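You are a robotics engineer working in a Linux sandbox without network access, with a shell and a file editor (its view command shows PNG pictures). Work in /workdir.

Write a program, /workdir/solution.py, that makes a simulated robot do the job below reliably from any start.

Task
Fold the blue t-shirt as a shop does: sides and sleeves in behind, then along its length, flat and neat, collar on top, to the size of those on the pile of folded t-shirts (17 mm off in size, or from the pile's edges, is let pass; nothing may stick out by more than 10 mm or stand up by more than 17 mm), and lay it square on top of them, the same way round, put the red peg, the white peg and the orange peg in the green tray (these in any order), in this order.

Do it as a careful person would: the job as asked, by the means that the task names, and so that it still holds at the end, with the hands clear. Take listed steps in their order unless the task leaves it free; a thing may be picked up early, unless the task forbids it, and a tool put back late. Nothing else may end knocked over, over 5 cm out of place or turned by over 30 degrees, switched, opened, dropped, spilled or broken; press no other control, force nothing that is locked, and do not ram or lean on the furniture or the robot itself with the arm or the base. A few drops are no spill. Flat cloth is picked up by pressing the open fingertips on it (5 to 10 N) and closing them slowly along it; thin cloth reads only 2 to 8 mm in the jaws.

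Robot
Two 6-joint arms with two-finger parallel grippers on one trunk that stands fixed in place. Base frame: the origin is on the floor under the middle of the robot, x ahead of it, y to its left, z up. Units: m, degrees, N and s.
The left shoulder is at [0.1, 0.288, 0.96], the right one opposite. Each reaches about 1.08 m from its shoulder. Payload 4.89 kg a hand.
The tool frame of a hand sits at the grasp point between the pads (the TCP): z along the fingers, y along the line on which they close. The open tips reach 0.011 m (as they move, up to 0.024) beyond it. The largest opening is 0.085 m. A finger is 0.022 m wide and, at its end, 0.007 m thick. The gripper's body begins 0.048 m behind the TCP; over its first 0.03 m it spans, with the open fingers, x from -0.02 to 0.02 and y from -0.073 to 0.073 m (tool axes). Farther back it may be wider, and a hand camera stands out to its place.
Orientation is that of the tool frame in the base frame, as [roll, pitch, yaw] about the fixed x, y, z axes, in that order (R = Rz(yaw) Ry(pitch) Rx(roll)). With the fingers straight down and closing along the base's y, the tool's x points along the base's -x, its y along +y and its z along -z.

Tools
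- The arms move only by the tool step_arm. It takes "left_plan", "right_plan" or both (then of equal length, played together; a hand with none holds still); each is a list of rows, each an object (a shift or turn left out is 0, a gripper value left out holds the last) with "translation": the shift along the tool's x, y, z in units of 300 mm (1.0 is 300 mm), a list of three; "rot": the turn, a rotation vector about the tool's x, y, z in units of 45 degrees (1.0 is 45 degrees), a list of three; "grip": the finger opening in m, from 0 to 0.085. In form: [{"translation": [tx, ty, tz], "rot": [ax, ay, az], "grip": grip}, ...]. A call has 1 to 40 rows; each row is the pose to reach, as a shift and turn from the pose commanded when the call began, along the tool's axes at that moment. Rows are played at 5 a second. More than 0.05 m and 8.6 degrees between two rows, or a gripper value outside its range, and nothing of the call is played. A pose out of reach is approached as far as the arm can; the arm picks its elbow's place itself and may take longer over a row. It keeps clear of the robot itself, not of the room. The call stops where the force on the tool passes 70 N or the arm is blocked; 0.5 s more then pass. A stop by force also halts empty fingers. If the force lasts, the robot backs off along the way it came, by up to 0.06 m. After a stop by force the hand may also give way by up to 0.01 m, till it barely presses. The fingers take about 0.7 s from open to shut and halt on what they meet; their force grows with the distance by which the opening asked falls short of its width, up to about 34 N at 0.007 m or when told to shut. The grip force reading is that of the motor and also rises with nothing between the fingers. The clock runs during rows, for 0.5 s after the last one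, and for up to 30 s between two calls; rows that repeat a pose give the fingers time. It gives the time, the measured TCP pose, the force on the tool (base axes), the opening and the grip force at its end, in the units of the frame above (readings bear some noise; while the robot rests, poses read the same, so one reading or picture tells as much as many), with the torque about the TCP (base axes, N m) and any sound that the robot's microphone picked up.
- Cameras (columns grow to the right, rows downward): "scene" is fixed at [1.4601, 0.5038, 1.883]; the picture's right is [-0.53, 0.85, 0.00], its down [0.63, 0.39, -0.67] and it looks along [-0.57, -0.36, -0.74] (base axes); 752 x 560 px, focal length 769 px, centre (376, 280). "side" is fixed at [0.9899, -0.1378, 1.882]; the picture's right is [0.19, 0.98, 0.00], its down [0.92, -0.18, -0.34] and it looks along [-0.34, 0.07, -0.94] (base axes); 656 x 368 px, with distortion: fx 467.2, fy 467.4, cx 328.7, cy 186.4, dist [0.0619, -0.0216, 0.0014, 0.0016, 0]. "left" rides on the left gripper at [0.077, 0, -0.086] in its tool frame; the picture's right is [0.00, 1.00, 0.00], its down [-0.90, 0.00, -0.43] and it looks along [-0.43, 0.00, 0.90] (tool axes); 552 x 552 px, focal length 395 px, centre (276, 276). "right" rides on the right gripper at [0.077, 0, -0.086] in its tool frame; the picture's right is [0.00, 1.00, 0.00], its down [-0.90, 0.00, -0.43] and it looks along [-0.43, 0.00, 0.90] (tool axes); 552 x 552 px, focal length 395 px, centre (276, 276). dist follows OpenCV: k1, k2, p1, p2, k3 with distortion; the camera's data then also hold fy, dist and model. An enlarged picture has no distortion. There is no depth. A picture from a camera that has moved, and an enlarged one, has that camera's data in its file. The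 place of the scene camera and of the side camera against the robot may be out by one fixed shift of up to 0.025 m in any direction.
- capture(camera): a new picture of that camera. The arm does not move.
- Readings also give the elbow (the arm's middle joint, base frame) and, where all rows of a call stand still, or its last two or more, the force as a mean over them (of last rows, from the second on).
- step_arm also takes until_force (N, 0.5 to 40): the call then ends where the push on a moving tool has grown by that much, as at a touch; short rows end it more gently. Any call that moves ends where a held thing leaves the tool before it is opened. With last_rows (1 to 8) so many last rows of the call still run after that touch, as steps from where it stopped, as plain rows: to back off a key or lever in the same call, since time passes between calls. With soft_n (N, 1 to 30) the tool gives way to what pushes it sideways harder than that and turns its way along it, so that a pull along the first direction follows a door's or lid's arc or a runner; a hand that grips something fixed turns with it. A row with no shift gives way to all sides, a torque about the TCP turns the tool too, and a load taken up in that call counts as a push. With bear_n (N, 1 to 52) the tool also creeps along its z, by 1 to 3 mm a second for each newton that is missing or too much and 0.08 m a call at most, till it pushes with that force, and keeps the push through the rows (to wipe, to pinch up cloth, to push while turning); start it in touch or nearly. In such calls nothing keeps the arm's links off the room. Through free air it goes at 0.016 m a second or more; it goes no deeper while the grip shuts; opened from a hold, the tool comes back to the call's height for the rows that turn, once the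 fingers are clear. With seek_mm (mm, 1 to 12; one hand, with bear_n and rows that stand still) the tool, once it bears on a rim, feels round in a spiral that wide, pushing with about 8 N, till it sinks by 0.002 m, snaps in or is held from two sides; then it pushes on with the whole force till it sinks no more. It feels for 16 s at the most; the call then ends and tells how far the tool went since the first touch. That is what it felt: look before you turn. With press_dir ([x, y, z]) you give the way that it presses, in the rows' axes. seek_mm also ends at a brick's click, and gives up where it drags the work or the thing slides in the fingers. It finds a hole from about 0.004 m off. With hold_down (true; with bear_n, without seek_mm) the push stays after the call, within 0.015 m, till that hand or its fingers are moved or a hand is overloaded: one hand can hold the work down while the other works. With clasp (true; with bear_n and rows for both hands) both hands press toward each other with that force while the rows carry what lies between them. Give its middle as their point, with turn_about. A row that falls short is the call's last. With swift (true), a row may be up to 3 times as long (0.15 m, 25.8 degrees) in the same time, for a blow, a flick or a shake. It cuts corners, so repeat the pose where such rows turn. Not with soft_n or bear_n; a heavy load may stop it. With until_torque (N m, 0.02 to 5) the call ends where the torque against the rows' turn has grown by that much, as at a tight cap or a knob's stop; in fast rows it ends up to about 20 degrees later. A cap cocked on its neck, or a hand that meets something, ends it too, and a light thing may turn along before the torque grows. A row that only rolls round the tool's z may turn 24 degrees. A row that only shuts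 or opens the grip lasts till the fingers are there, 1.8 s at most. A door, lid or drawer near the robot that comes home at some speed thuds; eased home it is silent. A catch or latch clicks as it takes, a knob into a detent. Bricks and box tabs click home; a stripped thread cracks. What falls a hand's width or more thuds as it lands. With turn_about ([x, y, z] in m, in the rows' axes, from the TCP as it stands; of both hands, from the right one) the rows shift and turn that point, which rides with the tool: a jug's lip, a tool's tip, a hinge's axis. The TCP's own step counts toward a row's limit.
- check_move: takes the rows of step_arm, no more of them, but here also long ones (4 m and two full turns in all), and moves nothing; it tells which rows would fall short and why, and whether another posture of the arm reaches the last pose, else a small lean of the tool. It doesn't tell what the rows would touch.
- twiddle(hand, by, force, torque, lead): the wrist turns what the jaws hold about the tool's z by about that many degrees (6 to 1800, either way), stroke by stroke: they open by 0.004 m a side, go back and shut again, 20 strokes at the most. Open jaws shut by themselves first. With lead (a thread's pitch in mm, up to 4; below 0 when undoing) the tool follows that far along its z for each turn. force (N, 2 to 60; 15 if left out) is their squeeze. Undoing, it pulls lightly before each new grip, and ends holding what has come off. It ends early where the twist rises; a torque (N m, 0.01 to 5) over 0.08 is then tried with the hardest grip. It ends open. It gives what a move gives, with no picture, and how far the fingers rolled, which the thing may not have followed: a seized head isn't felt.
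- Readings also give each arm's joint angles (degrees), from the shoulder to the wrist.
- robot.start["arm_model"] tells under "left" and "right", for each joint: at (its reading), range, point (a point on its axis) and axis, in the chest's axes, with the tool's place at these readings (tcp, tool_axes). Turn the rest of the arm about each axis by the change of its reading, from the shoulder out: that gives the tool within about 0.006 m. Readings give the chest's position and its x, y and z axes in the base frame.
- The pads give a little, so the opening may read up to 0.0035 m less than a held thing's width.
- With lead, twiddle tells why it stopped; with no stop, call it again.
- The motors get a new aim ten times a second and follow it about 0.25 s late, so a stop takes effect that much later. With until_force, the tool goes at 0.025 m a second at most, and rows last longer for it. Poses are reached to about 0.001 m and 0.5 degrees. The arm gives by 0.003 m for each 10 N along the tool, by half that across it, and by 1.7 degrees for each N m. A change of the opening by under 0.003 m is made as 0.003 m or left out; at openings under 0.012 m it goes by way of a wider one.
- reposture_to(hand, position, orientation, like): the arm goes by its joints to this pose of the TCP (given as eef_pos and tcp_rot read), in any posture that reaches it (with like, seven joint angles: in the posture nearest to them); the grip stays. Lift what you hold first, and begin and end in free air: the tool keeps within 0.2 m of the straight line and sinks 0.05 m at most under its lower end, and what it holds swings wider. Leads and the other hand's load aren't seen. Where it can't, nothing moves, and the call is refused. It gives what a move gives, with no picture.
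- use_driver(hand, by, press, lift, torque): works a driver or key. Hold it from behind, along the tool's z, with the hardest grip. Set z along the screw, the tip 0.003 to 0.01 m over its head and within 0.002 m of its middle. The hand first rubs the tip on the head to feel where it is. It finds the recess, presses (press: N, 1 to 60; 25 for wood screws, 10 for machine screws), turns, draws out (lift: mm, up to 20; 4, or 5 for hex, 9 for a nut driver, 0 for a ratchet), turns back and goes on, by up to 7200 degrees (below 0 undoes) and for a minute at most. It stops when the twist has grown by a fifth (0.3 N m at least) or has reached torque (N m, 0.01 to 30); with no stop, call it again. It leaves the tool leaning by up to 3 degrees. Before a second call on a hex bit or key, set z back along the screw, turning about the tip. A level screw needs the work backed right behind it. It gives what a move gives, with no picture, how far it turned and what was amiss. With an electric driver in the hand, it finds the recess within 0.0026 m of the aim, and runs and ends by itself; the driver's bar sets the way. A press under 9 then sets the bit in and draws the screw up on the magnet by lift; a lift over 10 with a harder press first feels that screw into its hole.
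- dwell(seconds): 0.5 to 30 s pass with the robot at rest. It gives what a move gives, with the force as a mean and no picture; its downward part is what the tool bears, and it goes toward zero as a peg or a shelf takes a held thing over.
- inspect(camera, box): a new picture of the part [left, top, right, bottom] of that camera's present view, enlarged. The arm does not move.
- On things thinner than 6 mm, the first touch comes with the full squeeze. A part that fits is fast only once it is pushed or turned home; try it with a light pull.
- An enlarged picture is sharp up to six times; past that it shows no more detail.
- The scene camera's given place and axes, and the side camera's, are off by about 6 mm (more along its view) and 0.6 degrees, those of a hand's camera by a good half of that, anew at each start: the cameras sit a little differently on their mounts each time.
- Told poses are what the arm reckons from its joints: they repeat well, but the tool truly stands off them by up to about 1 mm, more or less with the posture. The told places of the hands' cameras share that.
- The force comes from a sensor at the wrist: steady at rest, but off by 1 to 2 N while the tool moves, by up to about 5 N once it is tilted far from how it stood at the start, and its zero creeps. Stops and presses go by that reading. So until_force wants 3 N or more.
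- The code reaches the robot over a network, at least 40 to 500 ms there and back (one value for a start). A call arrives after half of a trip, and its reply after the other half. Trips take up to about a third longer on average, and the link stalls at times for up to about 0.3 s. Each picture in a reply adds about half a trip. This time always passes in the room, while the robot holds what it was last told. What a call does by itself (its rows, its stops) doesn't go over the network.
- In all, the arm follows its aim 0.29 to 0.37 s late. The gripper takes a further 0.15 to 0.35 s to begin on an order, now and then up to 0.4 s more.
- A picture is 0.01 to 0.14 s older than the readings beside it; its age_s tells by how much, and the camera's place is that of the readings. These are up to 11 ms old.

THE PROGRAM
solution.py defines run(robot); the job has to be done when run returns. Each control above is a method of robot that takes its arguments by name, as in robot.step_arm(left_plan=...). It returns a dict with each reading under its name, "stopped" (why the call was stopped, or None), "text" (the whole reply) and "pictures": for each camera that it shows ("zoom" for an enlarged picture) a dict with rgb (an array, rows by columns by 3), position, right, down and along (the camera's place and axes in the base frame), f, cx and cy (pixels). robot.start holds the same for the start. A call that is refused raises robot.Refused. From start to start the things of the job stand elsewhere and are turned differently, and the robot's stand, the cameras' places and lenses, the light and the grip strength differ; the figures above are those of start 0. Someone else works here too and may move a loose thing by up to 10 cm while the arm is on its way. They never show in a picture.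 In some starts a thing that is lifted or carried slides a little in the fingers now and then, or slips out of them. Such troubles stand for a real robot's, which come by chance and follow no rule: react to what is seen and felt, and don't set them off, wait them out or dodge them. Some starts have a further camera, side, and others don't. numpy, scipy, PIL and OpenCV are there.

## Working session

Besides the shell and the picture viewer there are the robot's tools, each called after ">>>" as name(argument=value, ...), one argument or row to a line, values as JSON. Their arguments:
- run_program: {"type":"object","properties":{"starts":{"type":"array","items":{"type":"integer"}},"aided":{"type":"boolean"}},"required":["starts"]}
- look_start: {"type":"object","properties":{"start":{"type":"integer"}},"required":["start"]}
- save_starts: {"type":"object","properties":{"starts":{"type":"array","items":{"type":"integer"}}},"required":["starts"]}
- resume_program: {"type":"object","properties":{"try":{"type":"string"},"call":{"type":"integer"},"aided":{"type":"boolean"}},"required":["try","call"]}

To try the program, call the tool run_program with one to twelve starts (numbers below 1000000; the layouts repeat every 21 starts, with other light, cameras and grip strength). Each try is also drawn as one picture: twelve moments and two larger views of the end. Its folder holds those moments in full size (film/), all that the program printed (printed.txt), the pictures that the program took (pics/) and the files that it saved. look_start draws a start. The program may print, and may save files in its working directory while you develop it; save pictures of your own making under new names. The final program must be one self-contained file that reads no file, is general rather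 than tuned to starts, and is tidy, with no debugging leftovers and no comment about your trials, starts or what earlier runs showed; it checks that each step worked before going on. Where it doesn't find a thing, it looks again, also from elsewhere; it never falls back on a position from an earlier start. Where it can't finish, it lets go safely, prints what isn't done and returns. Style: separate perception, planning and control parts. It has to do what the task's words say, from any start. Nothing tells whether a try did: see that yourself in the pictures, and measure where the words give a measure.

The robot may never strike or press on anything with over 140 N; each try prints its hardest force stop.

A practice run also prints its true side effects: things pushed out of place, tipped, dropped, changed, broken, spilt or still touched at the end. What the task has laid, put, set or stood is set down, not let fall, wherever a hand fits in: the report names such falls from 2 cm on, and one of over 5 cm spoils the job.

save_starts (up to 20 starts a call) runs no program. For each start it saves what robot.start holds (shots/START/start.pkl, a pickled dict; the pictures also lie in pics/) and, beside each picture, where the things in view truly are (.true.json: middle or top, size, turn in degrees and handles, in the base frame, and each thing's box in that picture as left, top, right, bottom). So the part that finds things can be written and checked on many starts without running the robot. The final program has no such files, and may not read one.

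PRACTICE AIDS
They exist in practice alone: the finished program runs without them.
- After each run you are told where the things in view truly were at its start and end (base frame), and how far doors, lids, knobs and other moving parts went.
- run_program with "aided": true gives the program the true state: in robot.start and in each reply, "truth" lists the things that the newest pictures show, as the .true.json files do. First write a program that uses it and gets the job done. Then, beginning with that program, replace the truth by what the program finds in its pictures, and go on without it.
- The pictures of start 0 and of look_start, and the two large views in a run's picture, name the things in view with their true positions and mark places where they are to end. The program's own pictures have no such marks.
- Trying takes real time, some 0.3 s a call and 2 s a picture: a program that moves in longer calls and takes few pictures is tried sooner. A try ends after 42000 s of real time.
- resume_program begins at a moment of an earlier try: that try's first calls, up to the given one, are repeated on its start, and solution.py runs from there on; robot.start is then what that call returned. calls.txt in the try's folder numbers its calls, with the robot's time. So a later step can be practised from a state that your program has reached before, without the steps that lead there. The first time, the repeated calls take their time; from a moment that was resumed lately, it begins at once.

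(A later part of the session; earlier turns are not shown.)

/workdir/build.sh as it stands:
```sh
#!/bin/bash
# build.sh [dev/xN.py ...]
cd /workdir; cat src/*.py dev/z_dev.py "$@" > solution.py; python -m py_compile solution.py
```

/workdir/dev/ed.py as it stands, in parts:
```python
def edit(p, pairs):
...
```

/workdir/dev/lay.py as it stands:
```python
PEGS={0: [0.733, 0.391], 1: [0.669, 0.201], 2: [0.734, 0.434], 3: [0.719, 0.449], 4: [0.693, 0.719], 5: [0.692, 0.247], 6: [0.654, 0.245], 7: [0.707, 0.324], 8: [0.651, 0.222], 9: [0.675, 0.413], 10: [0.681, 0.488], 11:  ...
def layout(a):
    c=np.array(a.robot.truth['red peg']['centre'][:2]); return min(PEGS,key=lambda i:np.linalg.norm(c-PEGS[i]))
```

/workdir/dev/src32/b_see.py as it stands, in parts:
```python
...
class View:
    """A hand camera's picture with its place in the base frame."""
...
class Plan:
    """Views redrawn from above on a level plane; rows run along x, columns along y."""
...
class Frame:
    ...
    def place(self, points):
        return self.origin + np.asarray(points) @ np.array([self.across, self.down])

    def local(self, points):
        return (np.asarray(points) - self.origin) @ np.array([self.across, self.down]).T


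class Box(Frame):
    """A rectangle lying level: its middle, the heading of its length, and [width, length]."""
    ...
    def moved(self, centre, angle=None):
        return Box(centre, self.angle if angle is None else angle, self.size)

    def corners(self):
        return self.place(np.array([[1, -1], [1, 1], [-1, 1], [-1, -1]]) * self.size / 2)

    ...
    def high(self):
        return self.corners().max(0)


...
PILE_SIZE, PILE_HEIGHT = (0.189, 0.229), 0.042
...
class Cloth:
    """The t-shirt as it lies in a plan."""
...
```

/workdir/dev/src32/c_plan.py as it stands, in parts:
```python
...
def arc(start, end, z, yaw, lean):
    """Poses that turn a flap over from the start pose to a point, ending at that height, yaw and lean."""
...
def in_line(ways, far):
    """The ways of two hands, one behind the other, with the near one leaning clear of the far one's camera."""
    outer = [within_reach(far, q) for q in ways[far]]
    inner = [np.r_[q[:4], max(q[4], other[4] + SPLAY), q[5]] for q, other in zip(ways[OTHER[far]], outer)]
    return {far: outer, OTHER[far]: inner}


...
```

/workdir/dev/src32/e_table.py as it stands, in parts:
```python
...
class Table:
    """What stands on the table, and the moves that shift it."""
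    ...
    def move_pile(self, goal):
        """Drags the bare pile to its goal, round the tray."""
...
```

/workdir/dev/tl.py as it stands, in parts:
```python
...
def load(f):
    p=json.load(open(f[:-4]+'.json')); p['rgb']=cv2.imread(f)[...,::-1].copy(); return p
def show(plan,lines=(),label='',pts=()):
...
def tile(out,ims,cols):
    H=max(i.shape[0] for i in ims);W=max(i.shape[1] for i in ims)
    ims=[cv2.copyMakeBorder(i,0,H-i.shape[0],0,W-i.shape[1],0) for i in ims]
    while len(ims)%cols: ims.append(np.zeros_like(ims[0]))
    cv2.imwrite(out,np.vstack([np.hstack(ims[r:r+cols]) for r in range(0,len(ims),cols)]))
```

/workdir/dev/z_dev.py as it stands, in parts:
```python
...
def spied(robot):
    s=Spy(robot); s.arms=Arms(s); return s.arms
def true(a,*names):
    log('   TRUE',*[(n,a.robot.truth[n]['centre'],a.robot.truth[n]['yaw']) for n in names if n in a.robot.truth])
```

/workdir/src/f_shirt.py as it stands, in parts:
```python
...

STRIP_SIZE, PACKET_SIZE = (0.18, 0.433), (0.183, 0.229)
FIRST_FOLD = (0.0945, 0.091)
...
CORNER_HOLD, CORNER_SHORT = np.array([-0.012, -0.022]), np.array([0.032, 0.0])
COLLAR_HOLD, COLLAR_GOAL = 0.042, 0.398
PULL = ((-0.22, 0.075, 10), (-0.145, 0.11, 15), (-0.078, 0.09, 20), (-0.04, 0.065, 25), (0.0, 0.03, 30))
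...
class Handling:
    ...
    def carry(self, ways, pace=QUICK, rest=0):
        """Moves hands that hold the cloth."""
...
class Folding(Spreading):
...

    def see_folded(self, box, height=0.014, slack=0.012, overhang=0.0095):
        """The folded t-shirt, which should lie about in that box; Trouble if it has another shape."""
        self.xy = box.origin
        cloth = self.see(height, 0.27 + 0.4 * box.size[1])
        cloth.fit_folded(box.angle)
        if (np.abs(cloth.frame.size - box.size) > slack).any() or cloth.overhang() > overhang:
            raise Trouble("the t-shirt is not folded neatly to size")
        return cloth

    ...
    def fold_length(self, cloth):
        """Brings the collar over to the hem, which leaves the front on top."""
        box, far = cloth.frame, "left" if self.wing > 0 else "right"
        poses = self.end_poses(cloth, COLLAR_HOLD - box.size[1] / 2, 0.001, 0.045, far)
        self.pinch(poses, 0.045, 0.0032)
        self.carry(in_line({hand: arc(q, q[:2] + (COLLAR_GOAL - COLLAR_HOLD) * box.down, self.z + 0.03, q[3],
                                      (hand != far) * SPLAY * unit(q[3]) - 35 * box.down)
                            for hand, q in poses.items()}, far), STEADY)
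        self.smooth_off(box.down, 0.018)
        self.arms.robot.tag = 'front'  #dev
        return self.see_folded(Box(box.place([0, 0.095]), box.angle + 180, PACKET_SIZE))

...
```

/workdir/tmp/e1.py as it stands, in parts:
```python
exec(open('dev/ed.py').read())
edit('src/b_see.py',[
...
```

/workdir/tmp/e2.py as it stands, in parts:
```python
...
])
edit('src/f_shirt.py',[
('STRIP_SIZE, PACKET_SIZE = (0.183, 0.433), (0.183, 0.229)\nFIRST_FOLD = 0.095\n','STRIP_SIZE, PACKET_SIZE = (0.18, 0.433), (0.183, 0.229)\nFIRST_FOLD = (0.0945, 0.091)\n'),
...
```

View /workdir/tmp/m.png

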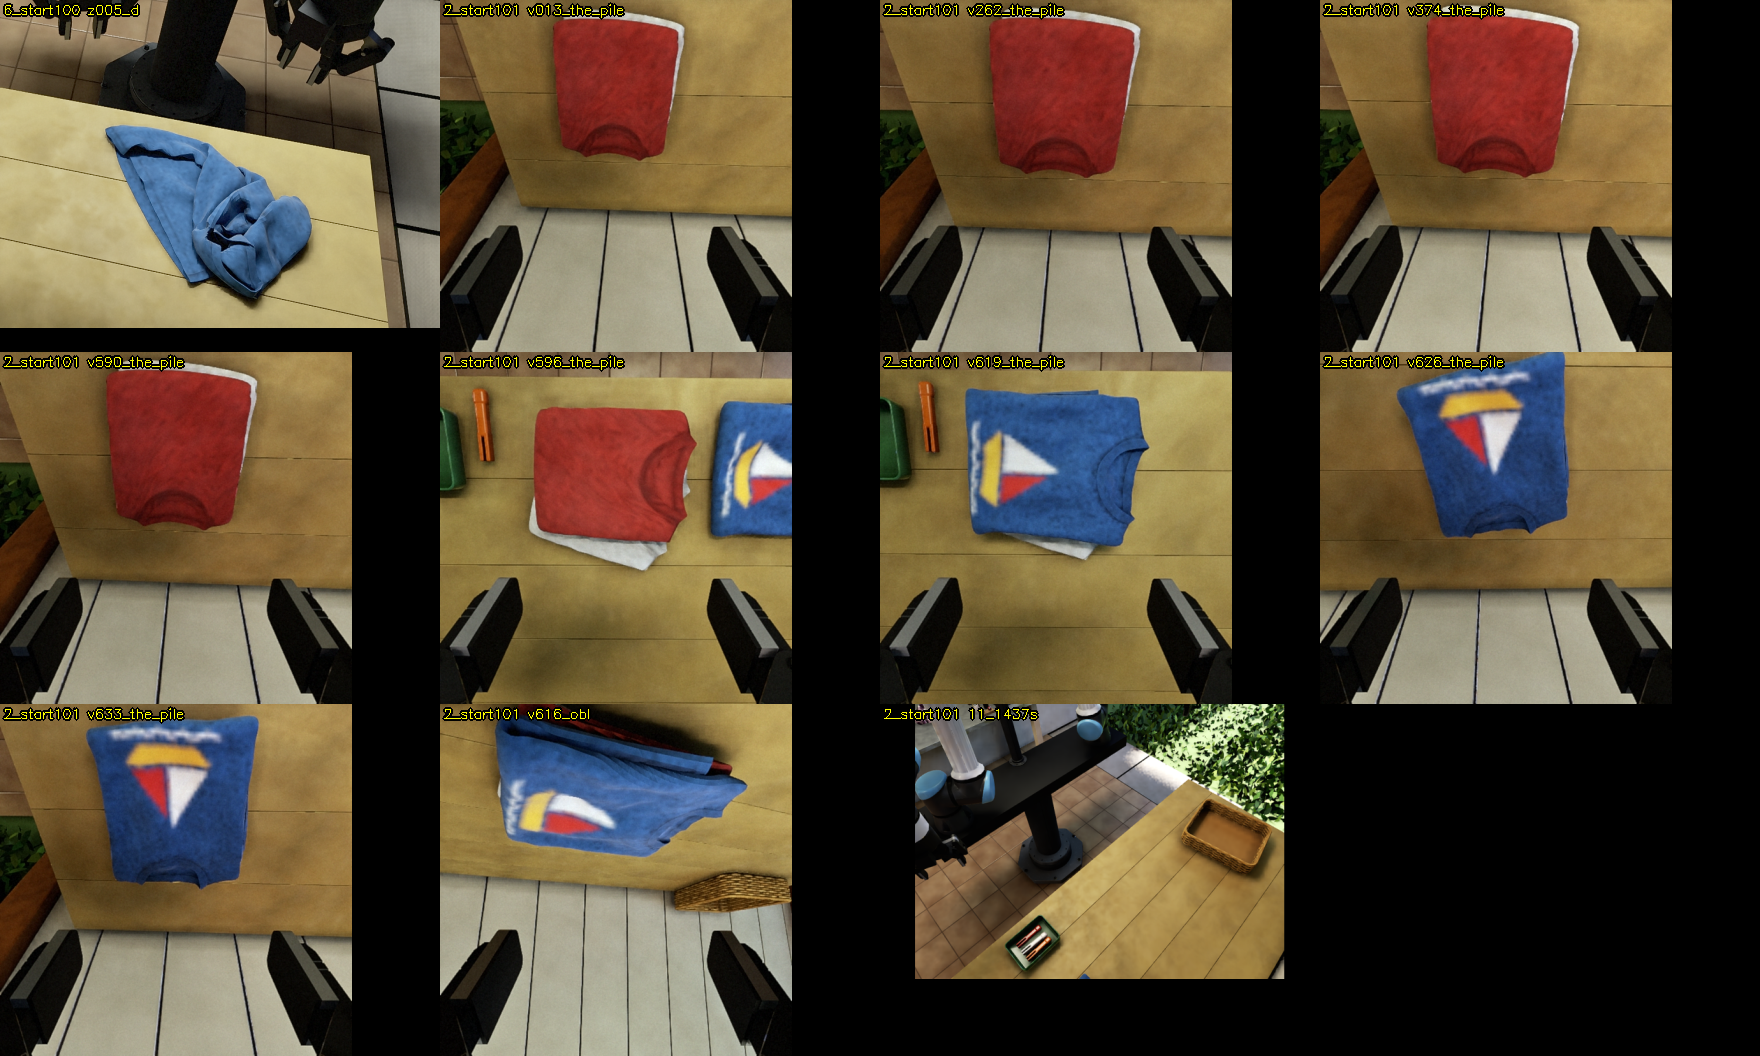

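```bash
cd /workdir && sed -n 714,721p runs/032_start101/log.txt | cut -c1-200; for s in 96 97 98 99 102 103 104 105 106 107; do f=runs/032_start$s/log.txt; n=$(grep -n "PIC .* packet" $f | tail -1 | cut -d: -f1); echo $s; sed -n "$((n-7)),$((n-6))p" $f | cut -c1-130; done
cat > dev/t_end.py <<'E'
exec(open('/workdir/dev/tl.py').read())
def log(*a): pass
import re
ims=[]
for d in sorted(glob.glob(sys.argv[1])):
    L=open(d+'/log.txt').read().split('\n')
    idx=[i for i,l in enumerate(L) if re.match(r'#(\d+) PIC (\w+) the_pile',l) and 'found' in L[i+1]]
    z=[i for i,l in enumerate(L) if 'ZOOM on' in l]
    if not z: continue
    for i in ([k for k in idx if k<z[-1]][-1],idx[-1]):
        n=int(re.match(r'#(\d+)',L[i])[1]); p=load(f'{d}/v{n:03d}_the_pile.png')
        nums=[float(x) for x in re.findall(r'-?\d+\.?\d*',L[i+1])]
        plan=Plan([View(p,np.array(p['gains']))],nums[:2],0.785,0.17,0.0014)
        ims.append(show(plan,[],f'{d[-3:]} {n}',Box(nums[:2],nums[2],PILE_SIZE).corners()))
tile('/workdir/tmp/m.png',ims,8)
E
python dev/t_end.py 'runs/032_start*'
```

```text
   found pile [ 1.002 -0.532] 177.1
#591 t1196+2.9 4r R20194 | r [ 1.003 -0.534  0.816] [-53   7 -10] F[-0.6 -0.7 -0.6] w0.0852  
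#592 t1199+2.8 4r R20198 | r [ 1.003 -0.533  0.774] [-53   7 -10] F[-0.4 -0.6 -0.8] w0.0852 stopped in row 4 (right hand): the force on the tool changed by as much as was asked; the commanded pose now
#593 t1207+8.4 38r R20222 | r [ 0.708 -0.193  0.764] [39  1 -1] F[ 8.7 -0.1 15.8] w0.0864  
#594 t1208+1.1 3r R20225 | r [ 0.704 -0.194  0.805] [39  0  0] F[-0.5 -0.2 -0.6] w0.0852 stopped in row 3 (right hand): the held thing left the tool; the commanded pose is now the measured one 
#595 t1211+2.5 4r R20228 | r [ 0.756 -0.192  1.017] [  0 -12   0] F[-0.9  0.2 -0.5] w0.0852  
#596 PIC right the_pile
   found pile [ 0.716 -0.191] 266.6
96
#1020 t2023+8.8 40r R28538 | r [ 0.752 -0.194  0.765] [29  1  0] F[10.   0.  15.2] w0.0864  
#1021 t2024+1.6 4r R28542 | r [ 0.688 -0.195  0.765] [29  0  0] F[ 8.4  0.  13.5] w0.0864  
97
#796 t1562+8.8 40r R24318 | r [ 0.879 -0.2    0.765] [18  1  0] F[ 6.9 -0.4 14.3] w0.0866  
#797 t1565+2.9 11r R24325 | r [ 0.713 -0.198  0.765] [18  0  0] F[ 7.2  0.1 14.4] w0.0866  
98
#157 t332+9.0 40r R4904 | r [ 0.874 -0.201  0.765] [20  1  0] F[ 8.3  1.  14.4] w0.0864  
#158 t335+3.1 11r R4913 | r [ 0.705 -0.198  0.765] [20  0  0] F[ 7.7  0.3 14.1] w0.0864  
99
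#803 t1650+8.8 40r R24633 | r [ 0.801 -0.2    0.766] [33  1  0] F[ 8.5  0.4 15.8] w0.0866  
#804 t1652+2.0 6r R24639 | r [ 0.706 -0.199  0.766] [33  0 -1] F[ 9.2  0.8 14.7] w0.0866  
102
#617 t1187+2.9 4r R20107 | r [ 0.918 -0.43   0.772] [-32   0   0] F[0.1 0.  0.1] w0.0853 stopped in row 4 (right hand): the force 
#618 t1194+6.9 31r R20127 | r [ 0.713 -0.162  0.765] [31  1 -1] F[ 7.2  1.2 16.3] w0.0863  
103
#193 t393+8.9 40r R5605 | r [ 0.818 -0.202  0.766] [39  1  0] F[ 9.8 -0.2 16. ] w0.086  
#194 t395+2.4 8r R5613 | r [ 0.695 -0.201  0.767] [39  0  0] F[ 8.5 -0.1 13. ] w0.086  
104
#256 t489+2.7 4r R7665 | r [ 0.967 -0.588  0.773] [-63   2  -4] F[-0.1 -0.4  0.1] w0.0852 stopped in row 4 (right hand): the force
#257 t498+8.6 39r R7691 | r [ 0.725 -0.204  0.766] [42  1  0] F[ 8.7  0.9 13.7] w0.0864  
105
#870 t1768+2.7 4r R24970 | r [ 0.777 -0.198  0.772] [16  0  0] F[ 1.   0.7 -0.7] w0.0848 stopped in row 4 (right hand): the force 
#871 t1769+1.2 2r R24973 | r [ 0.759 -0.196  0.766] [19  0  0] F[ 6.   0.4 12.2] w0.0856  
106
#552 t1260+9.1 40r R19693 | r [ 0.736 -0.199  0.764] [24  1 -1] F[ 7.1  0.9 15.3] w0.0864  
#553 t1262+1.4 2r R19697 | r [ 0.702 -0.199  0.765] [24  0  0] F[ 7.2 -0.2 13.9] w0.0864  
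107
#371 t722+2.7 4r R12541 | r [ 0.968 -0.475  0.773] [-55   0   0] F[ 0.7  0.3 -0.5] w0.0848 stopped in row 4 (right hand): the forc
#372 t729+7.7 35r R12564 | r [ 0.751 -0.197  0.765] [48  1 -1] F[10.1  1.8 15.3] w0.0868  
```

View /workdir/tmp/m.png

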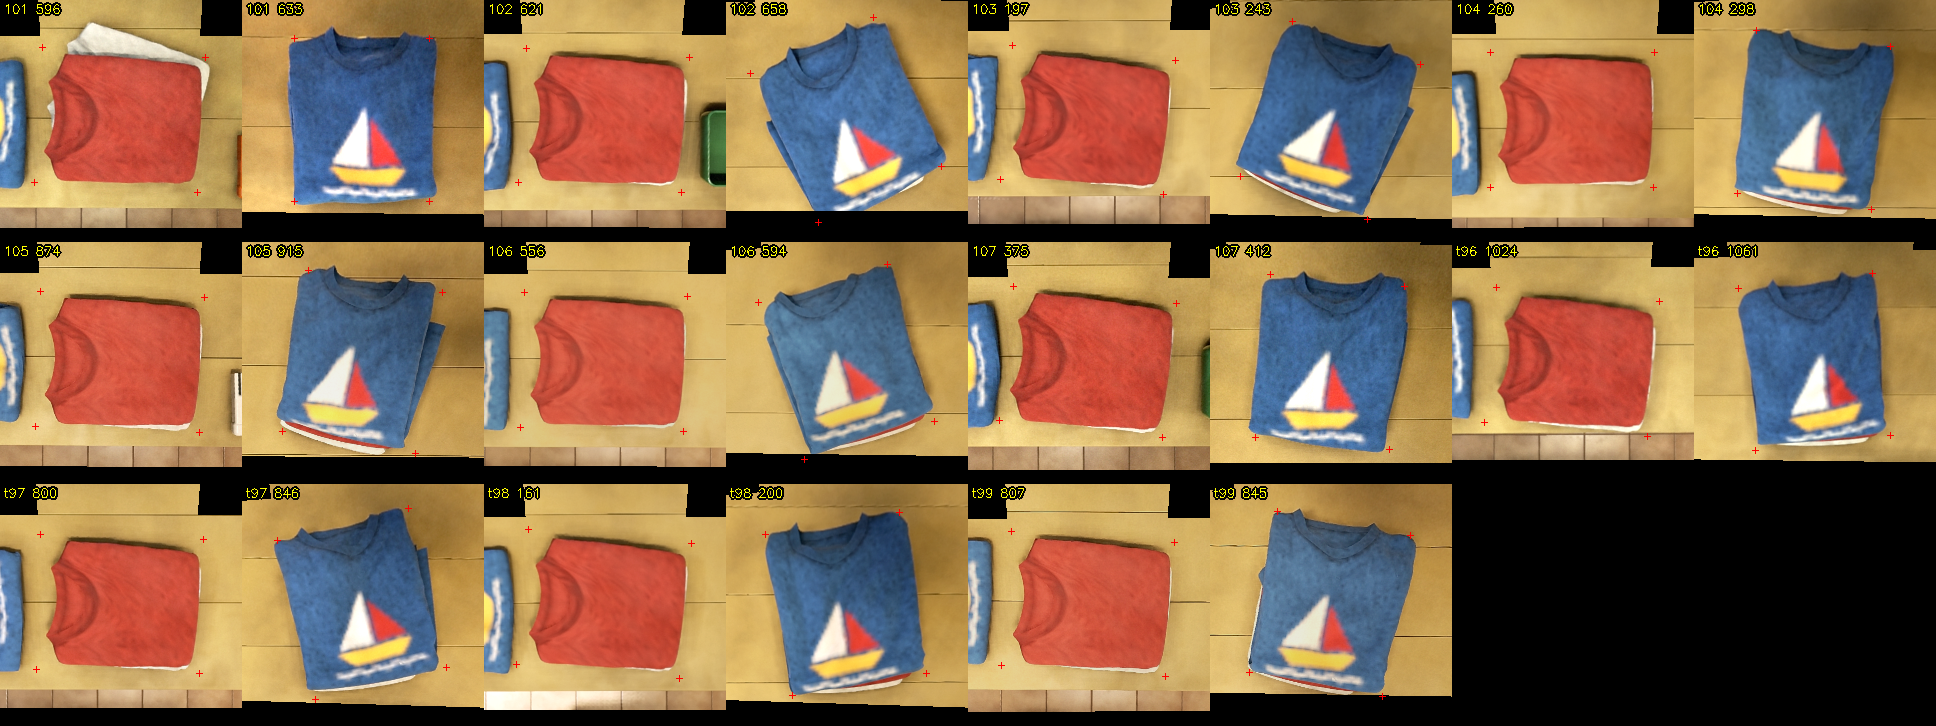

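```bash
cd /workdir && cat > dev/t_skew.py <<'E'
exec(open('/workdir/dev/tl.py').read())
def log(*a): pass
import re
def nums(l): return [float(x) for x in re.findall(r'-?\d+\.?\d*',l)]
R=[]
for d in sorted(glob.glob('runs/030_start*')+glob.glob('runs/032_start*')):
    L=open(d+'/log.txt').read().split('\n')
    for i,l in enumerate(L[:-1]):
        if re.match(r'#(\d+) PIC \w+ strip',l) and 'folded' in L[i+1]: s=nums(L[i+1]); cam0=l.split()[2]
        m=re.match(r'#(\d+) PIC (\w+) front',l)
        if not m or 'folded' not in L[i+1]: continue
        p=load(f'{d}/v{int(m[1]):03d}_front.png'); f=nums(L[i+1])
        plan=Plan([View(p,np.array(p['gains']))],f[:2],0.750,0.2,0.001)
        c=Cloth(plan,plan.seen); box=Box(f[:2],f[2],f[3:5]); st=Box(s[:2],s[2],s[3:5])
        sg=np.sign(st.across[0]); loc=st.local(c.points)*[sg,1]; dn=box.local(c.points)[:,1]+f[4]/2
        def sides(a,b):
            x=loc[(dn>a)&(dn<b),0]; return [np.percentile(x,0.5),np.percentile(x,99.5)]
        r=np.r_[sides(0.02,0.03),sides(0.06,0.075),sides(0.18,0.2)]*1000
        kind=(int(np.sign(s[1])),int(np.sign(s[2])))
        R.append((kind,r,d[-3:],m[1],f[5],cam0==m[2]))
for k in sorted(set(r[0] for r in R)):
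    A=np.array([r[1] for r in R if r[0]==k]); print('wing,angle',k,len(A),'mean',A.mean(0).round(1),'sd',A.std(0).round(1), 'collar mid - fold mid',((A[:,0]+A[:,1])/2-(A[:,4]+A[:,5])/2).round(0))
E
python dev/t_skew.py; python - <<'E'
import re,glob,numpy as np
A=[]
for d in sorted(glob.glob('/workdir/runs/03[02]_start*')):
    r=[[float(x) for x in re.findall(r'-?\d+\.?\d*',l)][:5] for l in open(d+'/log.txt') if l.startswith('   near')]
    if r: A.append(np.array(r))
F=np.array([a[0] for a in A]); print(F.mean(0),F.std(0)); print(np.mean([a.mean(0) for a in A],0), np.sqrt(np.sum([((a-a.mean(0))**2).sum(0) for a in A],0)/sum(len(a)-1 for a in A)))
E
```

```text
wing,angle (-1, -1) 15 mean [-83.5  93.4 -90.1  92.7 -88.3  94.6] sd [8.2 3.9 4.  3.2 7.3 7.9] collar mid - fold mid [  9.  16.   5.  12. -21.   5. -14.   5.   6. -14.  10.   6.  -5.  10.  -2.]
wing,angle (-1, 1) 7 mean [-85.1  93.5 -94.   91.7 -87.6  96.4] sd [ 7.3  8.7 12.2  7.4  8.8  7.8] collar mid - fold mid [-26.   4.   4.   0.   2.   8.   7.]
wing,angle (1, -1) 16 mean [-82.5  98.3 -89.7  98.3 -91.5  94.1] sd [8.1 4.4 5.7 5.  4.7 6.4] collar mid - fold mid [ 7.  1. 10.  4. 10.  4. -0.  5. 12. 13.  5.  5.  5. 10. 12.  3.]
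wing,angle (1, 1) 10 mean [-88.7  87.8 -91.5  92.  -93.5  92.2] sd [5.4 5.3 3.2 3.3 4.6 2.1] collar mid - fold mid [-4.  4. -6.  8.  0. -0. 12. -8.  0. -5.]
[-0.09040909 -0.08972727 -0.09127273 -0.09163636 -0.09254545] [0.00824433 0.00638309 0.00579327 0.00588948 0.00570269]
[-0.0897     -0.08897727 -0.09067803 -0.09180455 -0.09330455] [0.00589067 0.00426006 0.00413124 0.00456121 0.00558387]
```

```bash
cd /workdir && for d in runs/028_start*; do grep -E "ZOOM on" $d/log.txt | tail -1 | cut -c1-420; n=$(grep -n "ZOOM on" $d/log.txt | tail -1 | cut -d: -f1); [ -n "$n" ] && tail -n +$n $d/log.txt | grep -m1 folded | cut -c1-70; done | head -24; python - <<'E'
import json,glob
f=sorted(glob.glob('/workdir/shots/0/pics/*scene.true.json'))[0]
for t in (lambda j: j if isinstance(j,list) else j.get('things',j))(json.load(open(f))):
    if 'shirt' in str(t)[:60]: print(str(t)[:600])
E
```

```text
#211 ZOOM on {'centre': [0.748, -0.213, 0.794], 'corners': [[0.833, -0.316, 0.792], [0.852, -0.134, 0.789], [0.665, -0.108, 0.791], [0.657, -0.304, 0.798]], 'top_z': 0.814, 'own_corners': [[0.743, -0.132, 0.79], [0.781, -0.144, 0.794], [0.702, -0.172, 0.797], [0.741, -0.144, 0.792]], 'lies_open': 0.27, 'neck': [0.75, -0.092, 0.784]}
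   TRUE ('folded red t-shirt', [0.748, -0.203, 0.771], -5.0) ('folded 
#207 ZOOM on {'centre': [0.703, -0.217, 0.795], 'corners': [[0.781, -0.323, 0.804], [0.805, -0.117, 0.805], [0.622, -0.103, 0.803], [0.613, -0.31, 0.795]], 'top_z': 0.817, 'own_corners': [[0.698, -0.157, 0.789], [0.745, -0.145, 0.79], [0.691, -0.17, 0.806], [0.66, -0.171, 0.79]], 'lies_open': 0.28, 'neck': [0.703, -0.098, 0.783]}
   TRUE ('folded red t-shirt', [0.706, -0.207, 0.771], -6.0) ('folded 
#175 ZOOM on {'centre': [0.747, -0.212, 0.794], 'corners': [[0.662, -0.31, 0.804], [0.837, -0.318, 0.792], [0.844, -0.096, 0.793], [0.663, -0.103, 0.788]], 'top_z': 0.813, 'own_corners': [[0.729, -0.141, 0.79], [0.79, -0.148, 0.791], [0.698, -0.169, 0.802], [0.703, -0.137, 0.796]], 'lies_open': 0.29, 'neck': [0.755, -0.089, 0.782]}
   TRUE ('folded red t-shirt', [0.755, -0.204, 0.771], -5.0) ('folded 
#207 ZOOM on {'centre': [0.711, 0.02, 0.794], 'corners': [[0.802, -0.077, 0.789], [0.805, 0.126, 0.802], [0.63, 0.126, 0.805], [0.628, -0.079, 0.795]], 'top_z': 0.816, 'own_corners': [[0.71, 0.107, 0.792], [0.741, 0.091, 0.79], [0.674, 0.078, 0.804], [0.622, 0.039, 0.787]], 'lies_open': 0.27, 'neck': [0.703, 0.134, 0.786]}
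   TRUE ('folded red t-shirt', [0.713, 0.031, 0.771], -3.0) ('folded w
#214 ZOOM on {'centre': [0.696, -0.21, 0.794], 'corners': [[0.769, -0.321, 0.797], [0.787, -0.106, 0.803], [0.624, -0.089, 0.783], [0.603, -0.301, 0.803]], 'top_z': 0.812, 'own_corners': [[0.688, -0.138, 0.792], [0.734, -0.148, 0.796], [0.637, -0.166, 0.797], [0.682, -0.145, 0.793]], 'lies_open': 0.27, 'neck': [0.719, -0.09, 0.783]}
   TRUE ('folded red t-shirt', [0.702, -0.194, 0.771], -6.0) ('folded 
#193 ZOOM on {'centre': [0.706, -0.216, 0.794], 'corners': [[0.774, -0.323, 0.791], [0.81, -0.132, 0.801], [0.626, -0.1, 0.806], [0.609, -0.305, 0.8]], 'top_z': 0.821, 'own_corners': [[0.693, -0.128, 0.792], [0.741, -0.139, 0.791], [0.688, -0.157, 0.802], [0.64, -0.181, 0.791]], 'lies_open': 0.27, 'neck': [0.712, -0.102, 0.783]}
   TRUE ('folded red t-shirt', [0.711, -0.199, 0.771], -7.0) ('folded 
#208 ZOOM on {'centre': [0.757, -0.041, 0.794], 'corners': [[0.841, -0.142, 0.792], [0.847, 0.063, 0.802], [0.67, 0.065, 0.792], [0.671, -0.135, 0.802]], 'top_z': 0.818, 'own_corners': [[0.746, 0.044, 0.786], [0.805, 0.024, 0.788], [0.715, 0.018, 0.803], [0.792, -0.002, 0.788]], 'lies_open': 0.28, 'neck': [0.748, 0.077, 0.783]}
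   TRUE ('folded red t-shirt', [0.759, -0.029, 0.771], -5.0) ('folded 
#277 ZOOM on {'centre': [0.685, -0.224, 0.793], 'corners': [[0.757, -0.342, 0.797], [0.788, -0.116, 0.79], [0.627, -0.103, 0.804], [0.587, -0.316, 0.801]], 'top_z': 0.814, 'own_corners': [[0.653, -0.154, 0.791], [0.72, -0.166, 0.788], [0.633, -0.17, 0.804], [0.69, -0.161, 0.787]], 'lies_open': 0.3, 'neck': [0.711, -0.096, 0.782]}
   TRUE ('folded red t-shirt', [0.69, -0.211, 0.771], -7.0) ('folded w
#252 ZOOM on {'centre': [0.707, -0.212, 0.794], 'corners': [[0.789, -0.327, 0.801], [0.814, -0.103, 0.796], [0.624, -0.101, 0.793], [0.614, -0.307, 0.788]], 'top_z': 0.816, 'own_corners': [[0.68, -0.153, 0.791], [0.771, -0.168, 0.788], [0.654, -0.16, 0.809], [0.691, -0.143, 0.785]], 'lies_open': 0.31, 'neck': [0.733, -0.084, 0.777]}
   TRUE ('folded red t-shirt', [0.709, -0.202, 0.771], -6.0) ('folded 
#192 ZOOM on {'centre': [0.693, -0.217, 0.794], 'corners': [[0.769, -0.324, 0.79], [0.801, -0.123, 0.796], [0.623, -0.102, 0.8], [0.6, -0.303, 0.797]], 'top_z': 0.814, 'own_corners': [[0.696, -0.148, 0.789], [0.721, -0.147, 0.798], [0.635, -0.167, 0.802], [0.677, -0.147, 0.793]], 'lies_open': 0.27, 'neck': [0.716, -0.108, 0.783]}
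   TRUE ('folded red t-shirt', [0.699, -0.197, 0.771], -6.0) ('folded 
{'name': 'blue t-shirt', 'centre': [0.955, 0.29, 0.775], 'corners': [[0.916, 0.187, 0.748], [1.046, 0.243, 0.748], [0.973, 0.386, 0.782], [0.857, 0.296, 0.752]], 'top_z': 0.837, 'own_corners': [[1.0, 0.264, 0.747], [0.935, 0.277, 0.747], [0.867, 0.279, 0.747], [1.024, 0.32, 0.747]], 'lies_open': 0.2, 'neck': [0.902, 0.311, 0.768], 'box': [369, 444, 492, 538]}
```

```bash
cd /workdir && cat > /tmp/e.py <<'E'
exec(open('dev/ed.py').read())
edit('src/f_shirt.py',[
("(0.18, 0.433), (0.183, 0.229)","(0.18, 0.433), (0.184, 0.229)"),
("COLLAR_HOLD, COLLAR_GOAL = 0.042, 0.398","COLLAR_HOLD, COLLAR_GOAL, COLLAR_DRIFT = 0.042, 0.409, np.array([0.003, 0.0])"),
("slack=0.012, overhang=0.0095","slack=0.013, overhang=0.0095"),
("""        self.carry(in_line({hand: arc(q, q[:2] + (COLLAR_GOAL - COLLAR_HOLD) * box.down, self.z + 0.03, q[3],
""","""        way = (COLLAR_GOAL - COLLAR_HOLD) * box.down - COLLAR_DRIFT
        self.carry(in_line({hand: arc(q, q[:2] + way, self.z + 0.03, q[3],
"""),
("Box(box.place([0, 0.095]), box.angle + 180, PACKET_SIZE))","Box(box.place([0, 0.12]), box.angle + 180, PACKET_SIZE), slack=0.015)"),
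])
E
python /tmp/e.py
cat > dev/x12.py <<'E'

def run(robot):
    a = spied(robot); t = Table(a)
    home = t.pile
    y = max(t.tray.high()[1] + 0.295, -0.05)
    goal = home.moved([t.edge + 0.13, y - 0.148], 268)
    drag = t.drag
    for force in (15, 21, 11):
        t.drag = lambda boxes, h, f: drag(boxes, h, force)
        for g in (goal, home):
            log('FORCE', force)
            t.move_pile(g)
E
./build.sh dev/lay.py dev/res.py dev/x12.py; sed -n 140,262p src/c_plan.py
```

```text
    """Poses of open fingertips that ride on the middle of a box along its route; None if out of reach."""
    route = blended(boxes)
    start = outward(hand, route[0].origin) - (route[-1].angle + route[0].angle) / 2
    for offset in (0, 20, -20, 40, -40, 60, -60):
        poses = [level_pose(hand, box.origin, z, start + offset + box.angle, OPEN) for box in route]
        if all(q is not None for q in poses):
            return poses
    return None


def rim_poses(hand, boxes, z):
    """Poses that hold a box by its left wall along its route, all with the same lean; None if out of reach."""
    for lean in range(10, 50, 3):
        poses = [tips_at(box.place([box.size[0] / 2 - 0.005, -0.095]), z, box.angle, lean * unit(box.angle))
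                 for box in blended(boxes)]
        if all(reachable(hand, q, 0.004) and reachable(hand, shifted(q, z=0.05)) for q in poses):
            return poses
    return None


def clearance(box, obstacles):
    """The least gap between a box and the obstacles, up to 0.05 m."""
    near = [other for other in obstacles
            if norm(other.origin - box.origin) < (norm(other.size) + norm(box.size)) / 2 + 0.05]
    return min([0.05] + [min(other.gap(box.corners()).min(), box.gap(other.corners()).min()) for other in near])


def low_way(start, goal, lane, things):
    """Poses that carry a peg just above what lies in its way; they go round tall things by a lane along y."""
    def traced(corners):
        way = [q for first, last in zip(corners[:-1], corners[1:])
               for q in np.linspace(first, last, 3 + int(norm(last[:2] - first[:2]) / 0.02))]
        heights = [max([height for box, height in things if clearance(Box(q, q[3], (0.09, 0.1)), [box]) < 0.012],
                       default=0) for q in way]
        return way, ndimage.maximum_filter1d(heights, 3)

    detour = [start] + [np.r_[lane, q[1], goal[2:]] for q in (start, goal)] + [goal]
    way, heights = min(traced([start, goal]), traced(detour), key=lambda trace: np.sum(trace[1] > TRAY_HEIGHT))
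    return [at_height(q, start[2] + height + 0.013) for q, height in zip(way, heights)]


def crowding(peg, things):
    """How far across a peg has to be slid for the open hand to fit in beside it."""
    for (box, height), sign in itertools.product(things, (1, -1)):
        room = 0.07 if height > TRAY_HEIGHT else 0.03
        for across in np.arange(0.012, room, 0.003) if box.gap(peg.origin) > 0 else ():
            if box.gap(peg.place([[sign * across, 0.015], [sign * across, -0.015]])).min() < 0:
                return sign * (across - room - 0.012)
    return 0.0


def push_pose(box, way, obstacles, z, lead=0.0):
    """Open fingertips that lean on the trailing face of a box; None if they do not fit in or the hand does not reach.

    A way of pushing is a hand, the direction from the box's own heading, and 180 if the hand faces backwards.
    """
    hand, direction, flip = way
    ahead = box.angle + direction
    place = box.origin - (box.size[int(direction % 180 == 0)] / 2 + 0.011 + lead) * unit(ahead)
    if clearance(Box(place, ahead, (0.1, 0.022)), obstacles) > 0.006:
        away = outward(hand, place)
        yaw, aside = away + wrap(ahead + flip - away), np.sign(wrap(away - ahead)) * unit(ahead + 90)
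        for tilt, lean in itertools.product((0, 5, 10, 15), (10, 18, 26) if abs(wrap(away - ahead)) < 85 else (8,)):
            q = tips_at(place, z, yaw, lean * unit(ahead) + tilt * aside, OPEN)
            if reachable(hand, q, 0.003):
                return q
    return None


def plan_push(start, home, obstacles, top, z):
    """The first of the fewest pushes that bring a box nearest to home: its way and its route; None if none helps.

    This is a best-first search in short straight and bent steps. A long push ends early, for another look.
    """
    def miss(box):
        return 400 * (norm(box.origin - home.origin) ** 2 + (wrap(box.angle - home.angle) / 650) ** 2)

    margin, order = min(0.018, clearance(start, obstacles), clearance(home, obstacles)) - 0.002, itertools.count()
    queue, seen, best, least = [(0.0, next(order), 0.0, [(None, start)])], set(), None, np.inf
    while queue and queue[0][0] < least and len(seen) < 12000:
        _, _, cost, steps = heapq.heappop(queue)
        way, box = steps[-1]
        cell = (way, *np.round(box.origin / 0.012), round(box.angle / PUSH_TURN))
        if cell in seen:
            continue
        seen.add(cell)
        if way:
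            q = push_pose(box, way, obstacles, z)
            if q is None or clearance(box, obstacles) < margin or top.gap(box.origin) > -0.09:
                continue
            cost += 0.003 * abs(q[4:] @ unit(q[3] + 90)) + max(box.origin[0] - home.origin[0], 0)
            if cost + miss(box) < least and miss(box) < 0.7 * miss(start):
                best, least = steps[1:], cost + miss(box)
        for direction in (0, 90, 180, 270):
            hand = nearer_hand(box.origin)
            other = (hand, direction, 180 * int(abs(wrap(box.angle + direction - outward(hand, box.origin))) > 120))
            if way and way[1] == direction:
                other = way
            elif push_pose(box, other, obstacles, z, PUSH_LEAD) is None:
                continue
            for turn in (0, PUSH_TURN, -PUSH_TURN):
                after = box.moved(box.origin + PUSH_STEP * unit(box.angle + direction + turn / 2), box.angle + turn)
                spent = cost + PUSH_STEP * (1.15 if turn else 1) + 0.15 * (other != way)
                turns = abs(wrap(after.angle - home.angle)) / PUSH_TURN
                left = max(norm(after.origin - home.origin), PUSH_STEP * turns)
                heapq.heappush(queue, (spent + 1.6 * left, next(order), spent, steps + [(other, after)]))
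    if best is None:
        return None
    route = [box for _, box in itertools.takewhile(lambda step: step[0] == best[0][0], best)]
    return best[0][0], route[:-8] if len(route) > 16 else route


def parking_spot(peg, lane, zone, obstacles, tray, top):
    """A place for a peg at the table's near edge, outside the zone and rather not beyond the tray."""
    spots = [Box([lane, y], 0, PEG_SIZE) for y in np.arange(top.low()[1] + 0.06, top.high()[1] - 0.055, 0.005)]

    def cost(spot):
        y = spot.origin[1]
        intrusion = max(0.03 - clearance(spot, obstacles), 0) + 0.2 * max(min(y - zone[0], zone[1] - y) + 0.04, 0)
        return 500 * intrusion + (y < tray.origin[1]) + abs(y - peg.origin[1]) + 0.3 * abs(y - tray.origin[1])

    return min(spots, key=cost)
```

>>> run_program(
  starts=[101,80,107],
  aided=true,
)

```text
start 101: the program ran to its end; ended at 148 s after 72 calls; force stops 0; side effects: tee pile was pushed out of place; picture: runs/037_start101/film.png
truly, at the start (base frame, m): blue t-shirt middle [0.897, 0.342, 0.775], its own corners (two of the hem, then the upper outer ends) [[0.948, 0.329, 0.747], [0.882, 0.324, 0.747], [0.816, 0.309, 0.747], [0.956, 0.389, 0.747]], the middle of its top edge [0.841, 0.348, 0.768], 20% lying open; red peg middle [0.654, 0.402, 0.748], turned -11.0 degrees; peg dish top [0.68, -0.49, 0.744], turned -90.0 degrees; white peg middle [0.65, 0.263, 0.748], turned 30.0 degrees; orange peg middle [0.73, 0.083, 0.748], turned -49.0 degrees; wicker basket middle [0.899, 0.337, 0.775], turned 9.0 degrees
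truly, at the end (base frame, m): blue t-shirt middle [0.897, 0.342, 0.775], its own corners (two of the hem, then the upper outer ends) [[0.948, 0.329, 0.747], [0.882, 0.324, 0.747], [0.816, 0.309, 0.747], [0.956, 0.389, 0.747]], the middle of its top edge [0.841, 0.348, 0.768], 20% lying open; red peg middle [0.654, 0.402, 0.748], turned -11.0 degrees; peg dish top [0.68, -0.49, 0.744], turned -90.0 degrees; white peg middle [0.65, 0.263, 0.748], turned 30.0 degrees; orange peg middle [0.73, 0.083, 0.748], turned -49.0 degrees; folded red t-shirt middle [0.998, -0.522, 0.771], turned -94.0 degrees; folded white t-shirt middle [0.977, -0.576, 0.75], turned -115.0 degrees; green tray middle [0.68, -0.49, 0.757], turned -90.0 degrees

start 80: the program ran to its end; ended at 144 s after 66 calls; force stops 0; side effects: none; picture: runs/037_start80/film.png
truly, at the start (base frame, m): blue t-shirt middle [0.897, 0.342, 0.775], its own corners (two of the hem, then the upper outer ends) [[0.948, 0.329, 0.747], [0.882, 0.324, 0.747], [0.816, 0.309, 0.747], [0.956, 0.389, 0.747]], the middle of its top edge [0.841, 0.348, 0.768], 20% lying open; red peg middle [0.654, 0.402, 0.748], turned -11.0 degrees; peg dish top [0.68, -0.49, 0.744], turned -90.0 degrees; white peg middle [0.65, 0.263, 0.748], turned 30.0 degrees; orange peg middle [0.73, 0.083, 0.748], turned -49.0 degrees; wicker basket middle [0.899, 0.337, 0.775], turned 9.0 degrees
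truly, at the end (base frame, m): blue t-shirt middle [0.897, 0.342, 0.775], its own corners (two of the hem, then the upper outer ends) [[0.948, 0.329, 0.747], [0.882, 0.324, 0.747], [0.816, 0.309, 0.747], [0.956, 0.389, 0.747]], the middle of its top edge [0.841, 0.348, 0.768], 20% lying open; red peg middle [0.654, 0.402, 0.748], turned -11.0 degrees; peg dish top [0.68, -0.49, 0.744], turned -90.0 degrees; white peg middle [0.65, 0.263, 0.748], turned 30.0 degrees; orange peg middle [0.73, 0.083, 0.748], turned -49.0 degrees; folded red t-shirt middle [0.998, -0.517, 0.771], turned -96.0 degrees; folded white t-shirt middle [0.996, -0.521, 0.75], turned -101.0 degrees; green tray middle [0.68, -0.49, 0.757], turned -90.0 degrees

start 107: the program ran to its end; ended at 123 s after 63 calls; force stops 0; side effects: none; picture: runs/037_start107/film.png
truly, at the start (base frame, m): blue t-shirt middle [0.957, 0.379, 0.775], its own corners (two of the hem, then the upper outer ends) [[0.998, 0.346, 0.747], [0.936, 0.37, 0.747], [0.87, 0.384, 0.747], [1.031, 0.396, 0.747]], the middle of its top edge [0.909, 0.409, 0.768], 20% lying open; red peg middle [0.734, 0.434, 0.748], turned -92.0 degrees; peg dish top [0.73, -0.44, 0.744], turned -90.0 degrees; white peg middle [0.712, 0.353, 0.748], turned -2.0 degrees; orange peg middle [0.691, 0.177, 0.748], turned -88.0 degrees
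truly, at the end (base frame, m): blue t-shirt middle [0.957, 0.379, 0.775], its own corners (two of the hem, then the upper outer ends) [[0.998, 0.346, 0.747], [0.936, 0.37, 0.747], [0.87, 0.384, 0.747], [1.031, 0.396, 0.747]], the middle of its top edge [0.909, 0.409, 0.768], 20% lying open; red peg middle [0.734, 0.434, 0.748], turned -92.0 degrees; peg dish top [0.73, -0.44, 0.744], turned -90.0 degrees; white peg middle [0.712, 0.353, 0.748], turned -2.0 degrees; orange peg middle [0.691, 0.177, 0.748], turned -88.0 degrees; folded red t-shirt middle [0.972, -0.46, 0.771], turned -105.0 degrees; folded white t-shirt middle [0.967, -0.462, 0.75], turned -109.0 degrees; green tray middle [0.73, -0.44, 0.757], turned -90.0 degrees
```

```bash
cd /workdir; cat > dev/t_slab.py <<'E'
import json,glob,re,sys,numpy as np
for d in sorted(glob.glob(sys.argv[1])):
    print(d)
    for l in open(d+'/log.txt'):
        if l.startswith('FORCE'): print(l.strip())
        if 'held thing' in l: print('   held')
        m=re.match(r'#(\d+) PIC \w+ the_pile',l)
        if m:
            T={t['name']:t for t in json.load(open(f'{d}/v{int(m[1]):03d}_the_pile.json'))['all']}
            r,w=T.get('folded red t-shirt'),T.get('folded white t-shirt')
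            if r and w: print('  ',m[1],r['centre'],np.round(np.array(w['centre'])-r['centre'],3),w['yaw']-r['yaw'])
E
python dev/t_slab.py 'runs/037*'
```

```text
runs/037_start101
   13 [1.001, -0.532, 0.771] [-0.001  0.    -0.021] -3.0
FORCE 15
   17 [1.001, -0.532, 0.771] [-0.001  0.    -0.021] -3.0
   held
   23 [0.722, -0.202, 0.771] [ 0.003 -0.002 -0.021] -3.0
FORCE 15
   25 [0.722, -0.202, 0.771] [ 0.003 -0.002 -0.021] -3.0
   held
   32 [0.998, -0.522, 0.771] [-0.002 -0.001 -0.021] -3.0
FORCE 21
   34 [0.998, -0.522, 0.771] [-0.002 -0.001 -0.021] -3.0
   held
   40 [0.72, -0.203, 0.771] [ 0.003 -0.001 -0.021] -3.0
FORCE 21
   42 [0.72, -0.203, 0.771] [ 0.003 -0.001 -0.021] -3.0
   held
   49 [0.999, -0.524, 0.771] [-0.002  0.001 -0.021] -3.0
FORCE 11
   51 [0.999, -0.524, 0.771] [-0.002  0.001 -0.021] -3.0
   57 [0.723, -0.2, 0.771] [ 0.056 -0.022 -0.021] -22.0
   63 [0.716, -0.2, 0.771] [ 0.058 -0.021 -0.021] -21.0
FORCE 11
   65 [0.716, -0.2, 0.771] [ 0.058 -0.021 -0.021] -21.0
   72 [0.998, -0.522, 0.771] [-0.021 -0.054 -0.021] -21.0
runs/037_start107
   13 [0.968, -0.473, 0.771] [-0.001  0.004 -0.021] -3.0
FORCE 15
   17 [0.968, -0.473, 0.771] [-0.001  0.004 -0.021] -3.0
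   held
   23 [0.769, -0.199, 0.771] [ 0.003 -0.002 -0.021] -3.0
FORCE 15
   25 [0.769, -0.199, 0.771] [ 0.003 -0.002 -0.021] -3.0
   held
   31 [0.971, -0.463, 0.771] [-0.002  0.004 -0.021] -3.0
FORCE 21
   33 [0.971, -0.463, 0.771] [-0.002  0.004 -0.021] -3.0
   held
   39 [0.766, -0.2, 0.771] [ 0.003 -0.002 -0.021] -3.0
FORCE 21
   41 [0.766, -0.2, 0.771] [ 0.003 -0.002 -0.021] -3.0
   held
   47 [0.97, -0.464, 0.771] [-0.002  0.005 -0.021] -3.0
FORCE 11
   49 [0.97, -0.464, 0.771] [-0.002  0.005 -0.021] -3.0
   55 [0.769, -0.198, 0.771] [ 0.012 -0.004 -0.021] -4.0
FORCE 11
   57 [0.769, -0.198, 0.771] [ 0.012 -0.004 -0.021] -4.0
   63 [0.972, -0.46, 0.771] [-0.005 -0.002 -0.021] -4.0
runs/037_start80
   13 [1.001, -0.532, 0.771] [-0.001  0.    -0.021] -3.0
FORCE 15
   17 [1.001, -0.532, 0.771] [-0.001  0.    -0.021] -3.0
   held
   23 [0.721, -0.199, 0.771] [ 0.003 -0.002 -0.021] -3.0
FORCE 15
   25 [0.721, -0.199, 0.771] [ 0.003 -0.002 -0.021] -3.0
   held
   32 [0.997, -0.522, 0.771] [-0.002  0.    -0.021] -3.0
FORCE 21
   34 [0.997, -0.522, 0.771] [-0.002  0.    -0.021] -3.0
   held
   40 [0.723, -0.199, 0.771] [ 0.003 -0.002 -0.021] -4.0
FORCE 21
   42 [0.723, -0.199, 0.771] [ 0.003 -0.002 -0.021] -4.0
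   held
   49 [0.998, -0.525, 0.771] [-0.002 -0.004 -0.021] -4.0
FORCE 11
   51 [0.998, -0.525, 0.771] [-0.002 -0.004 -0.021] -4.0
   held
   57 [0.723, -0.198, 0.771] [ 0.005 -0.001 -0.021] -5.0
FORCE 11
   59 [0.723, -0.198, 0.771] [ 0.005 -0.001 -0.021] -5.0
   66 [0.998, -0.517, 0.771] [-0.002 -0.004 -0.021] -5.0
```

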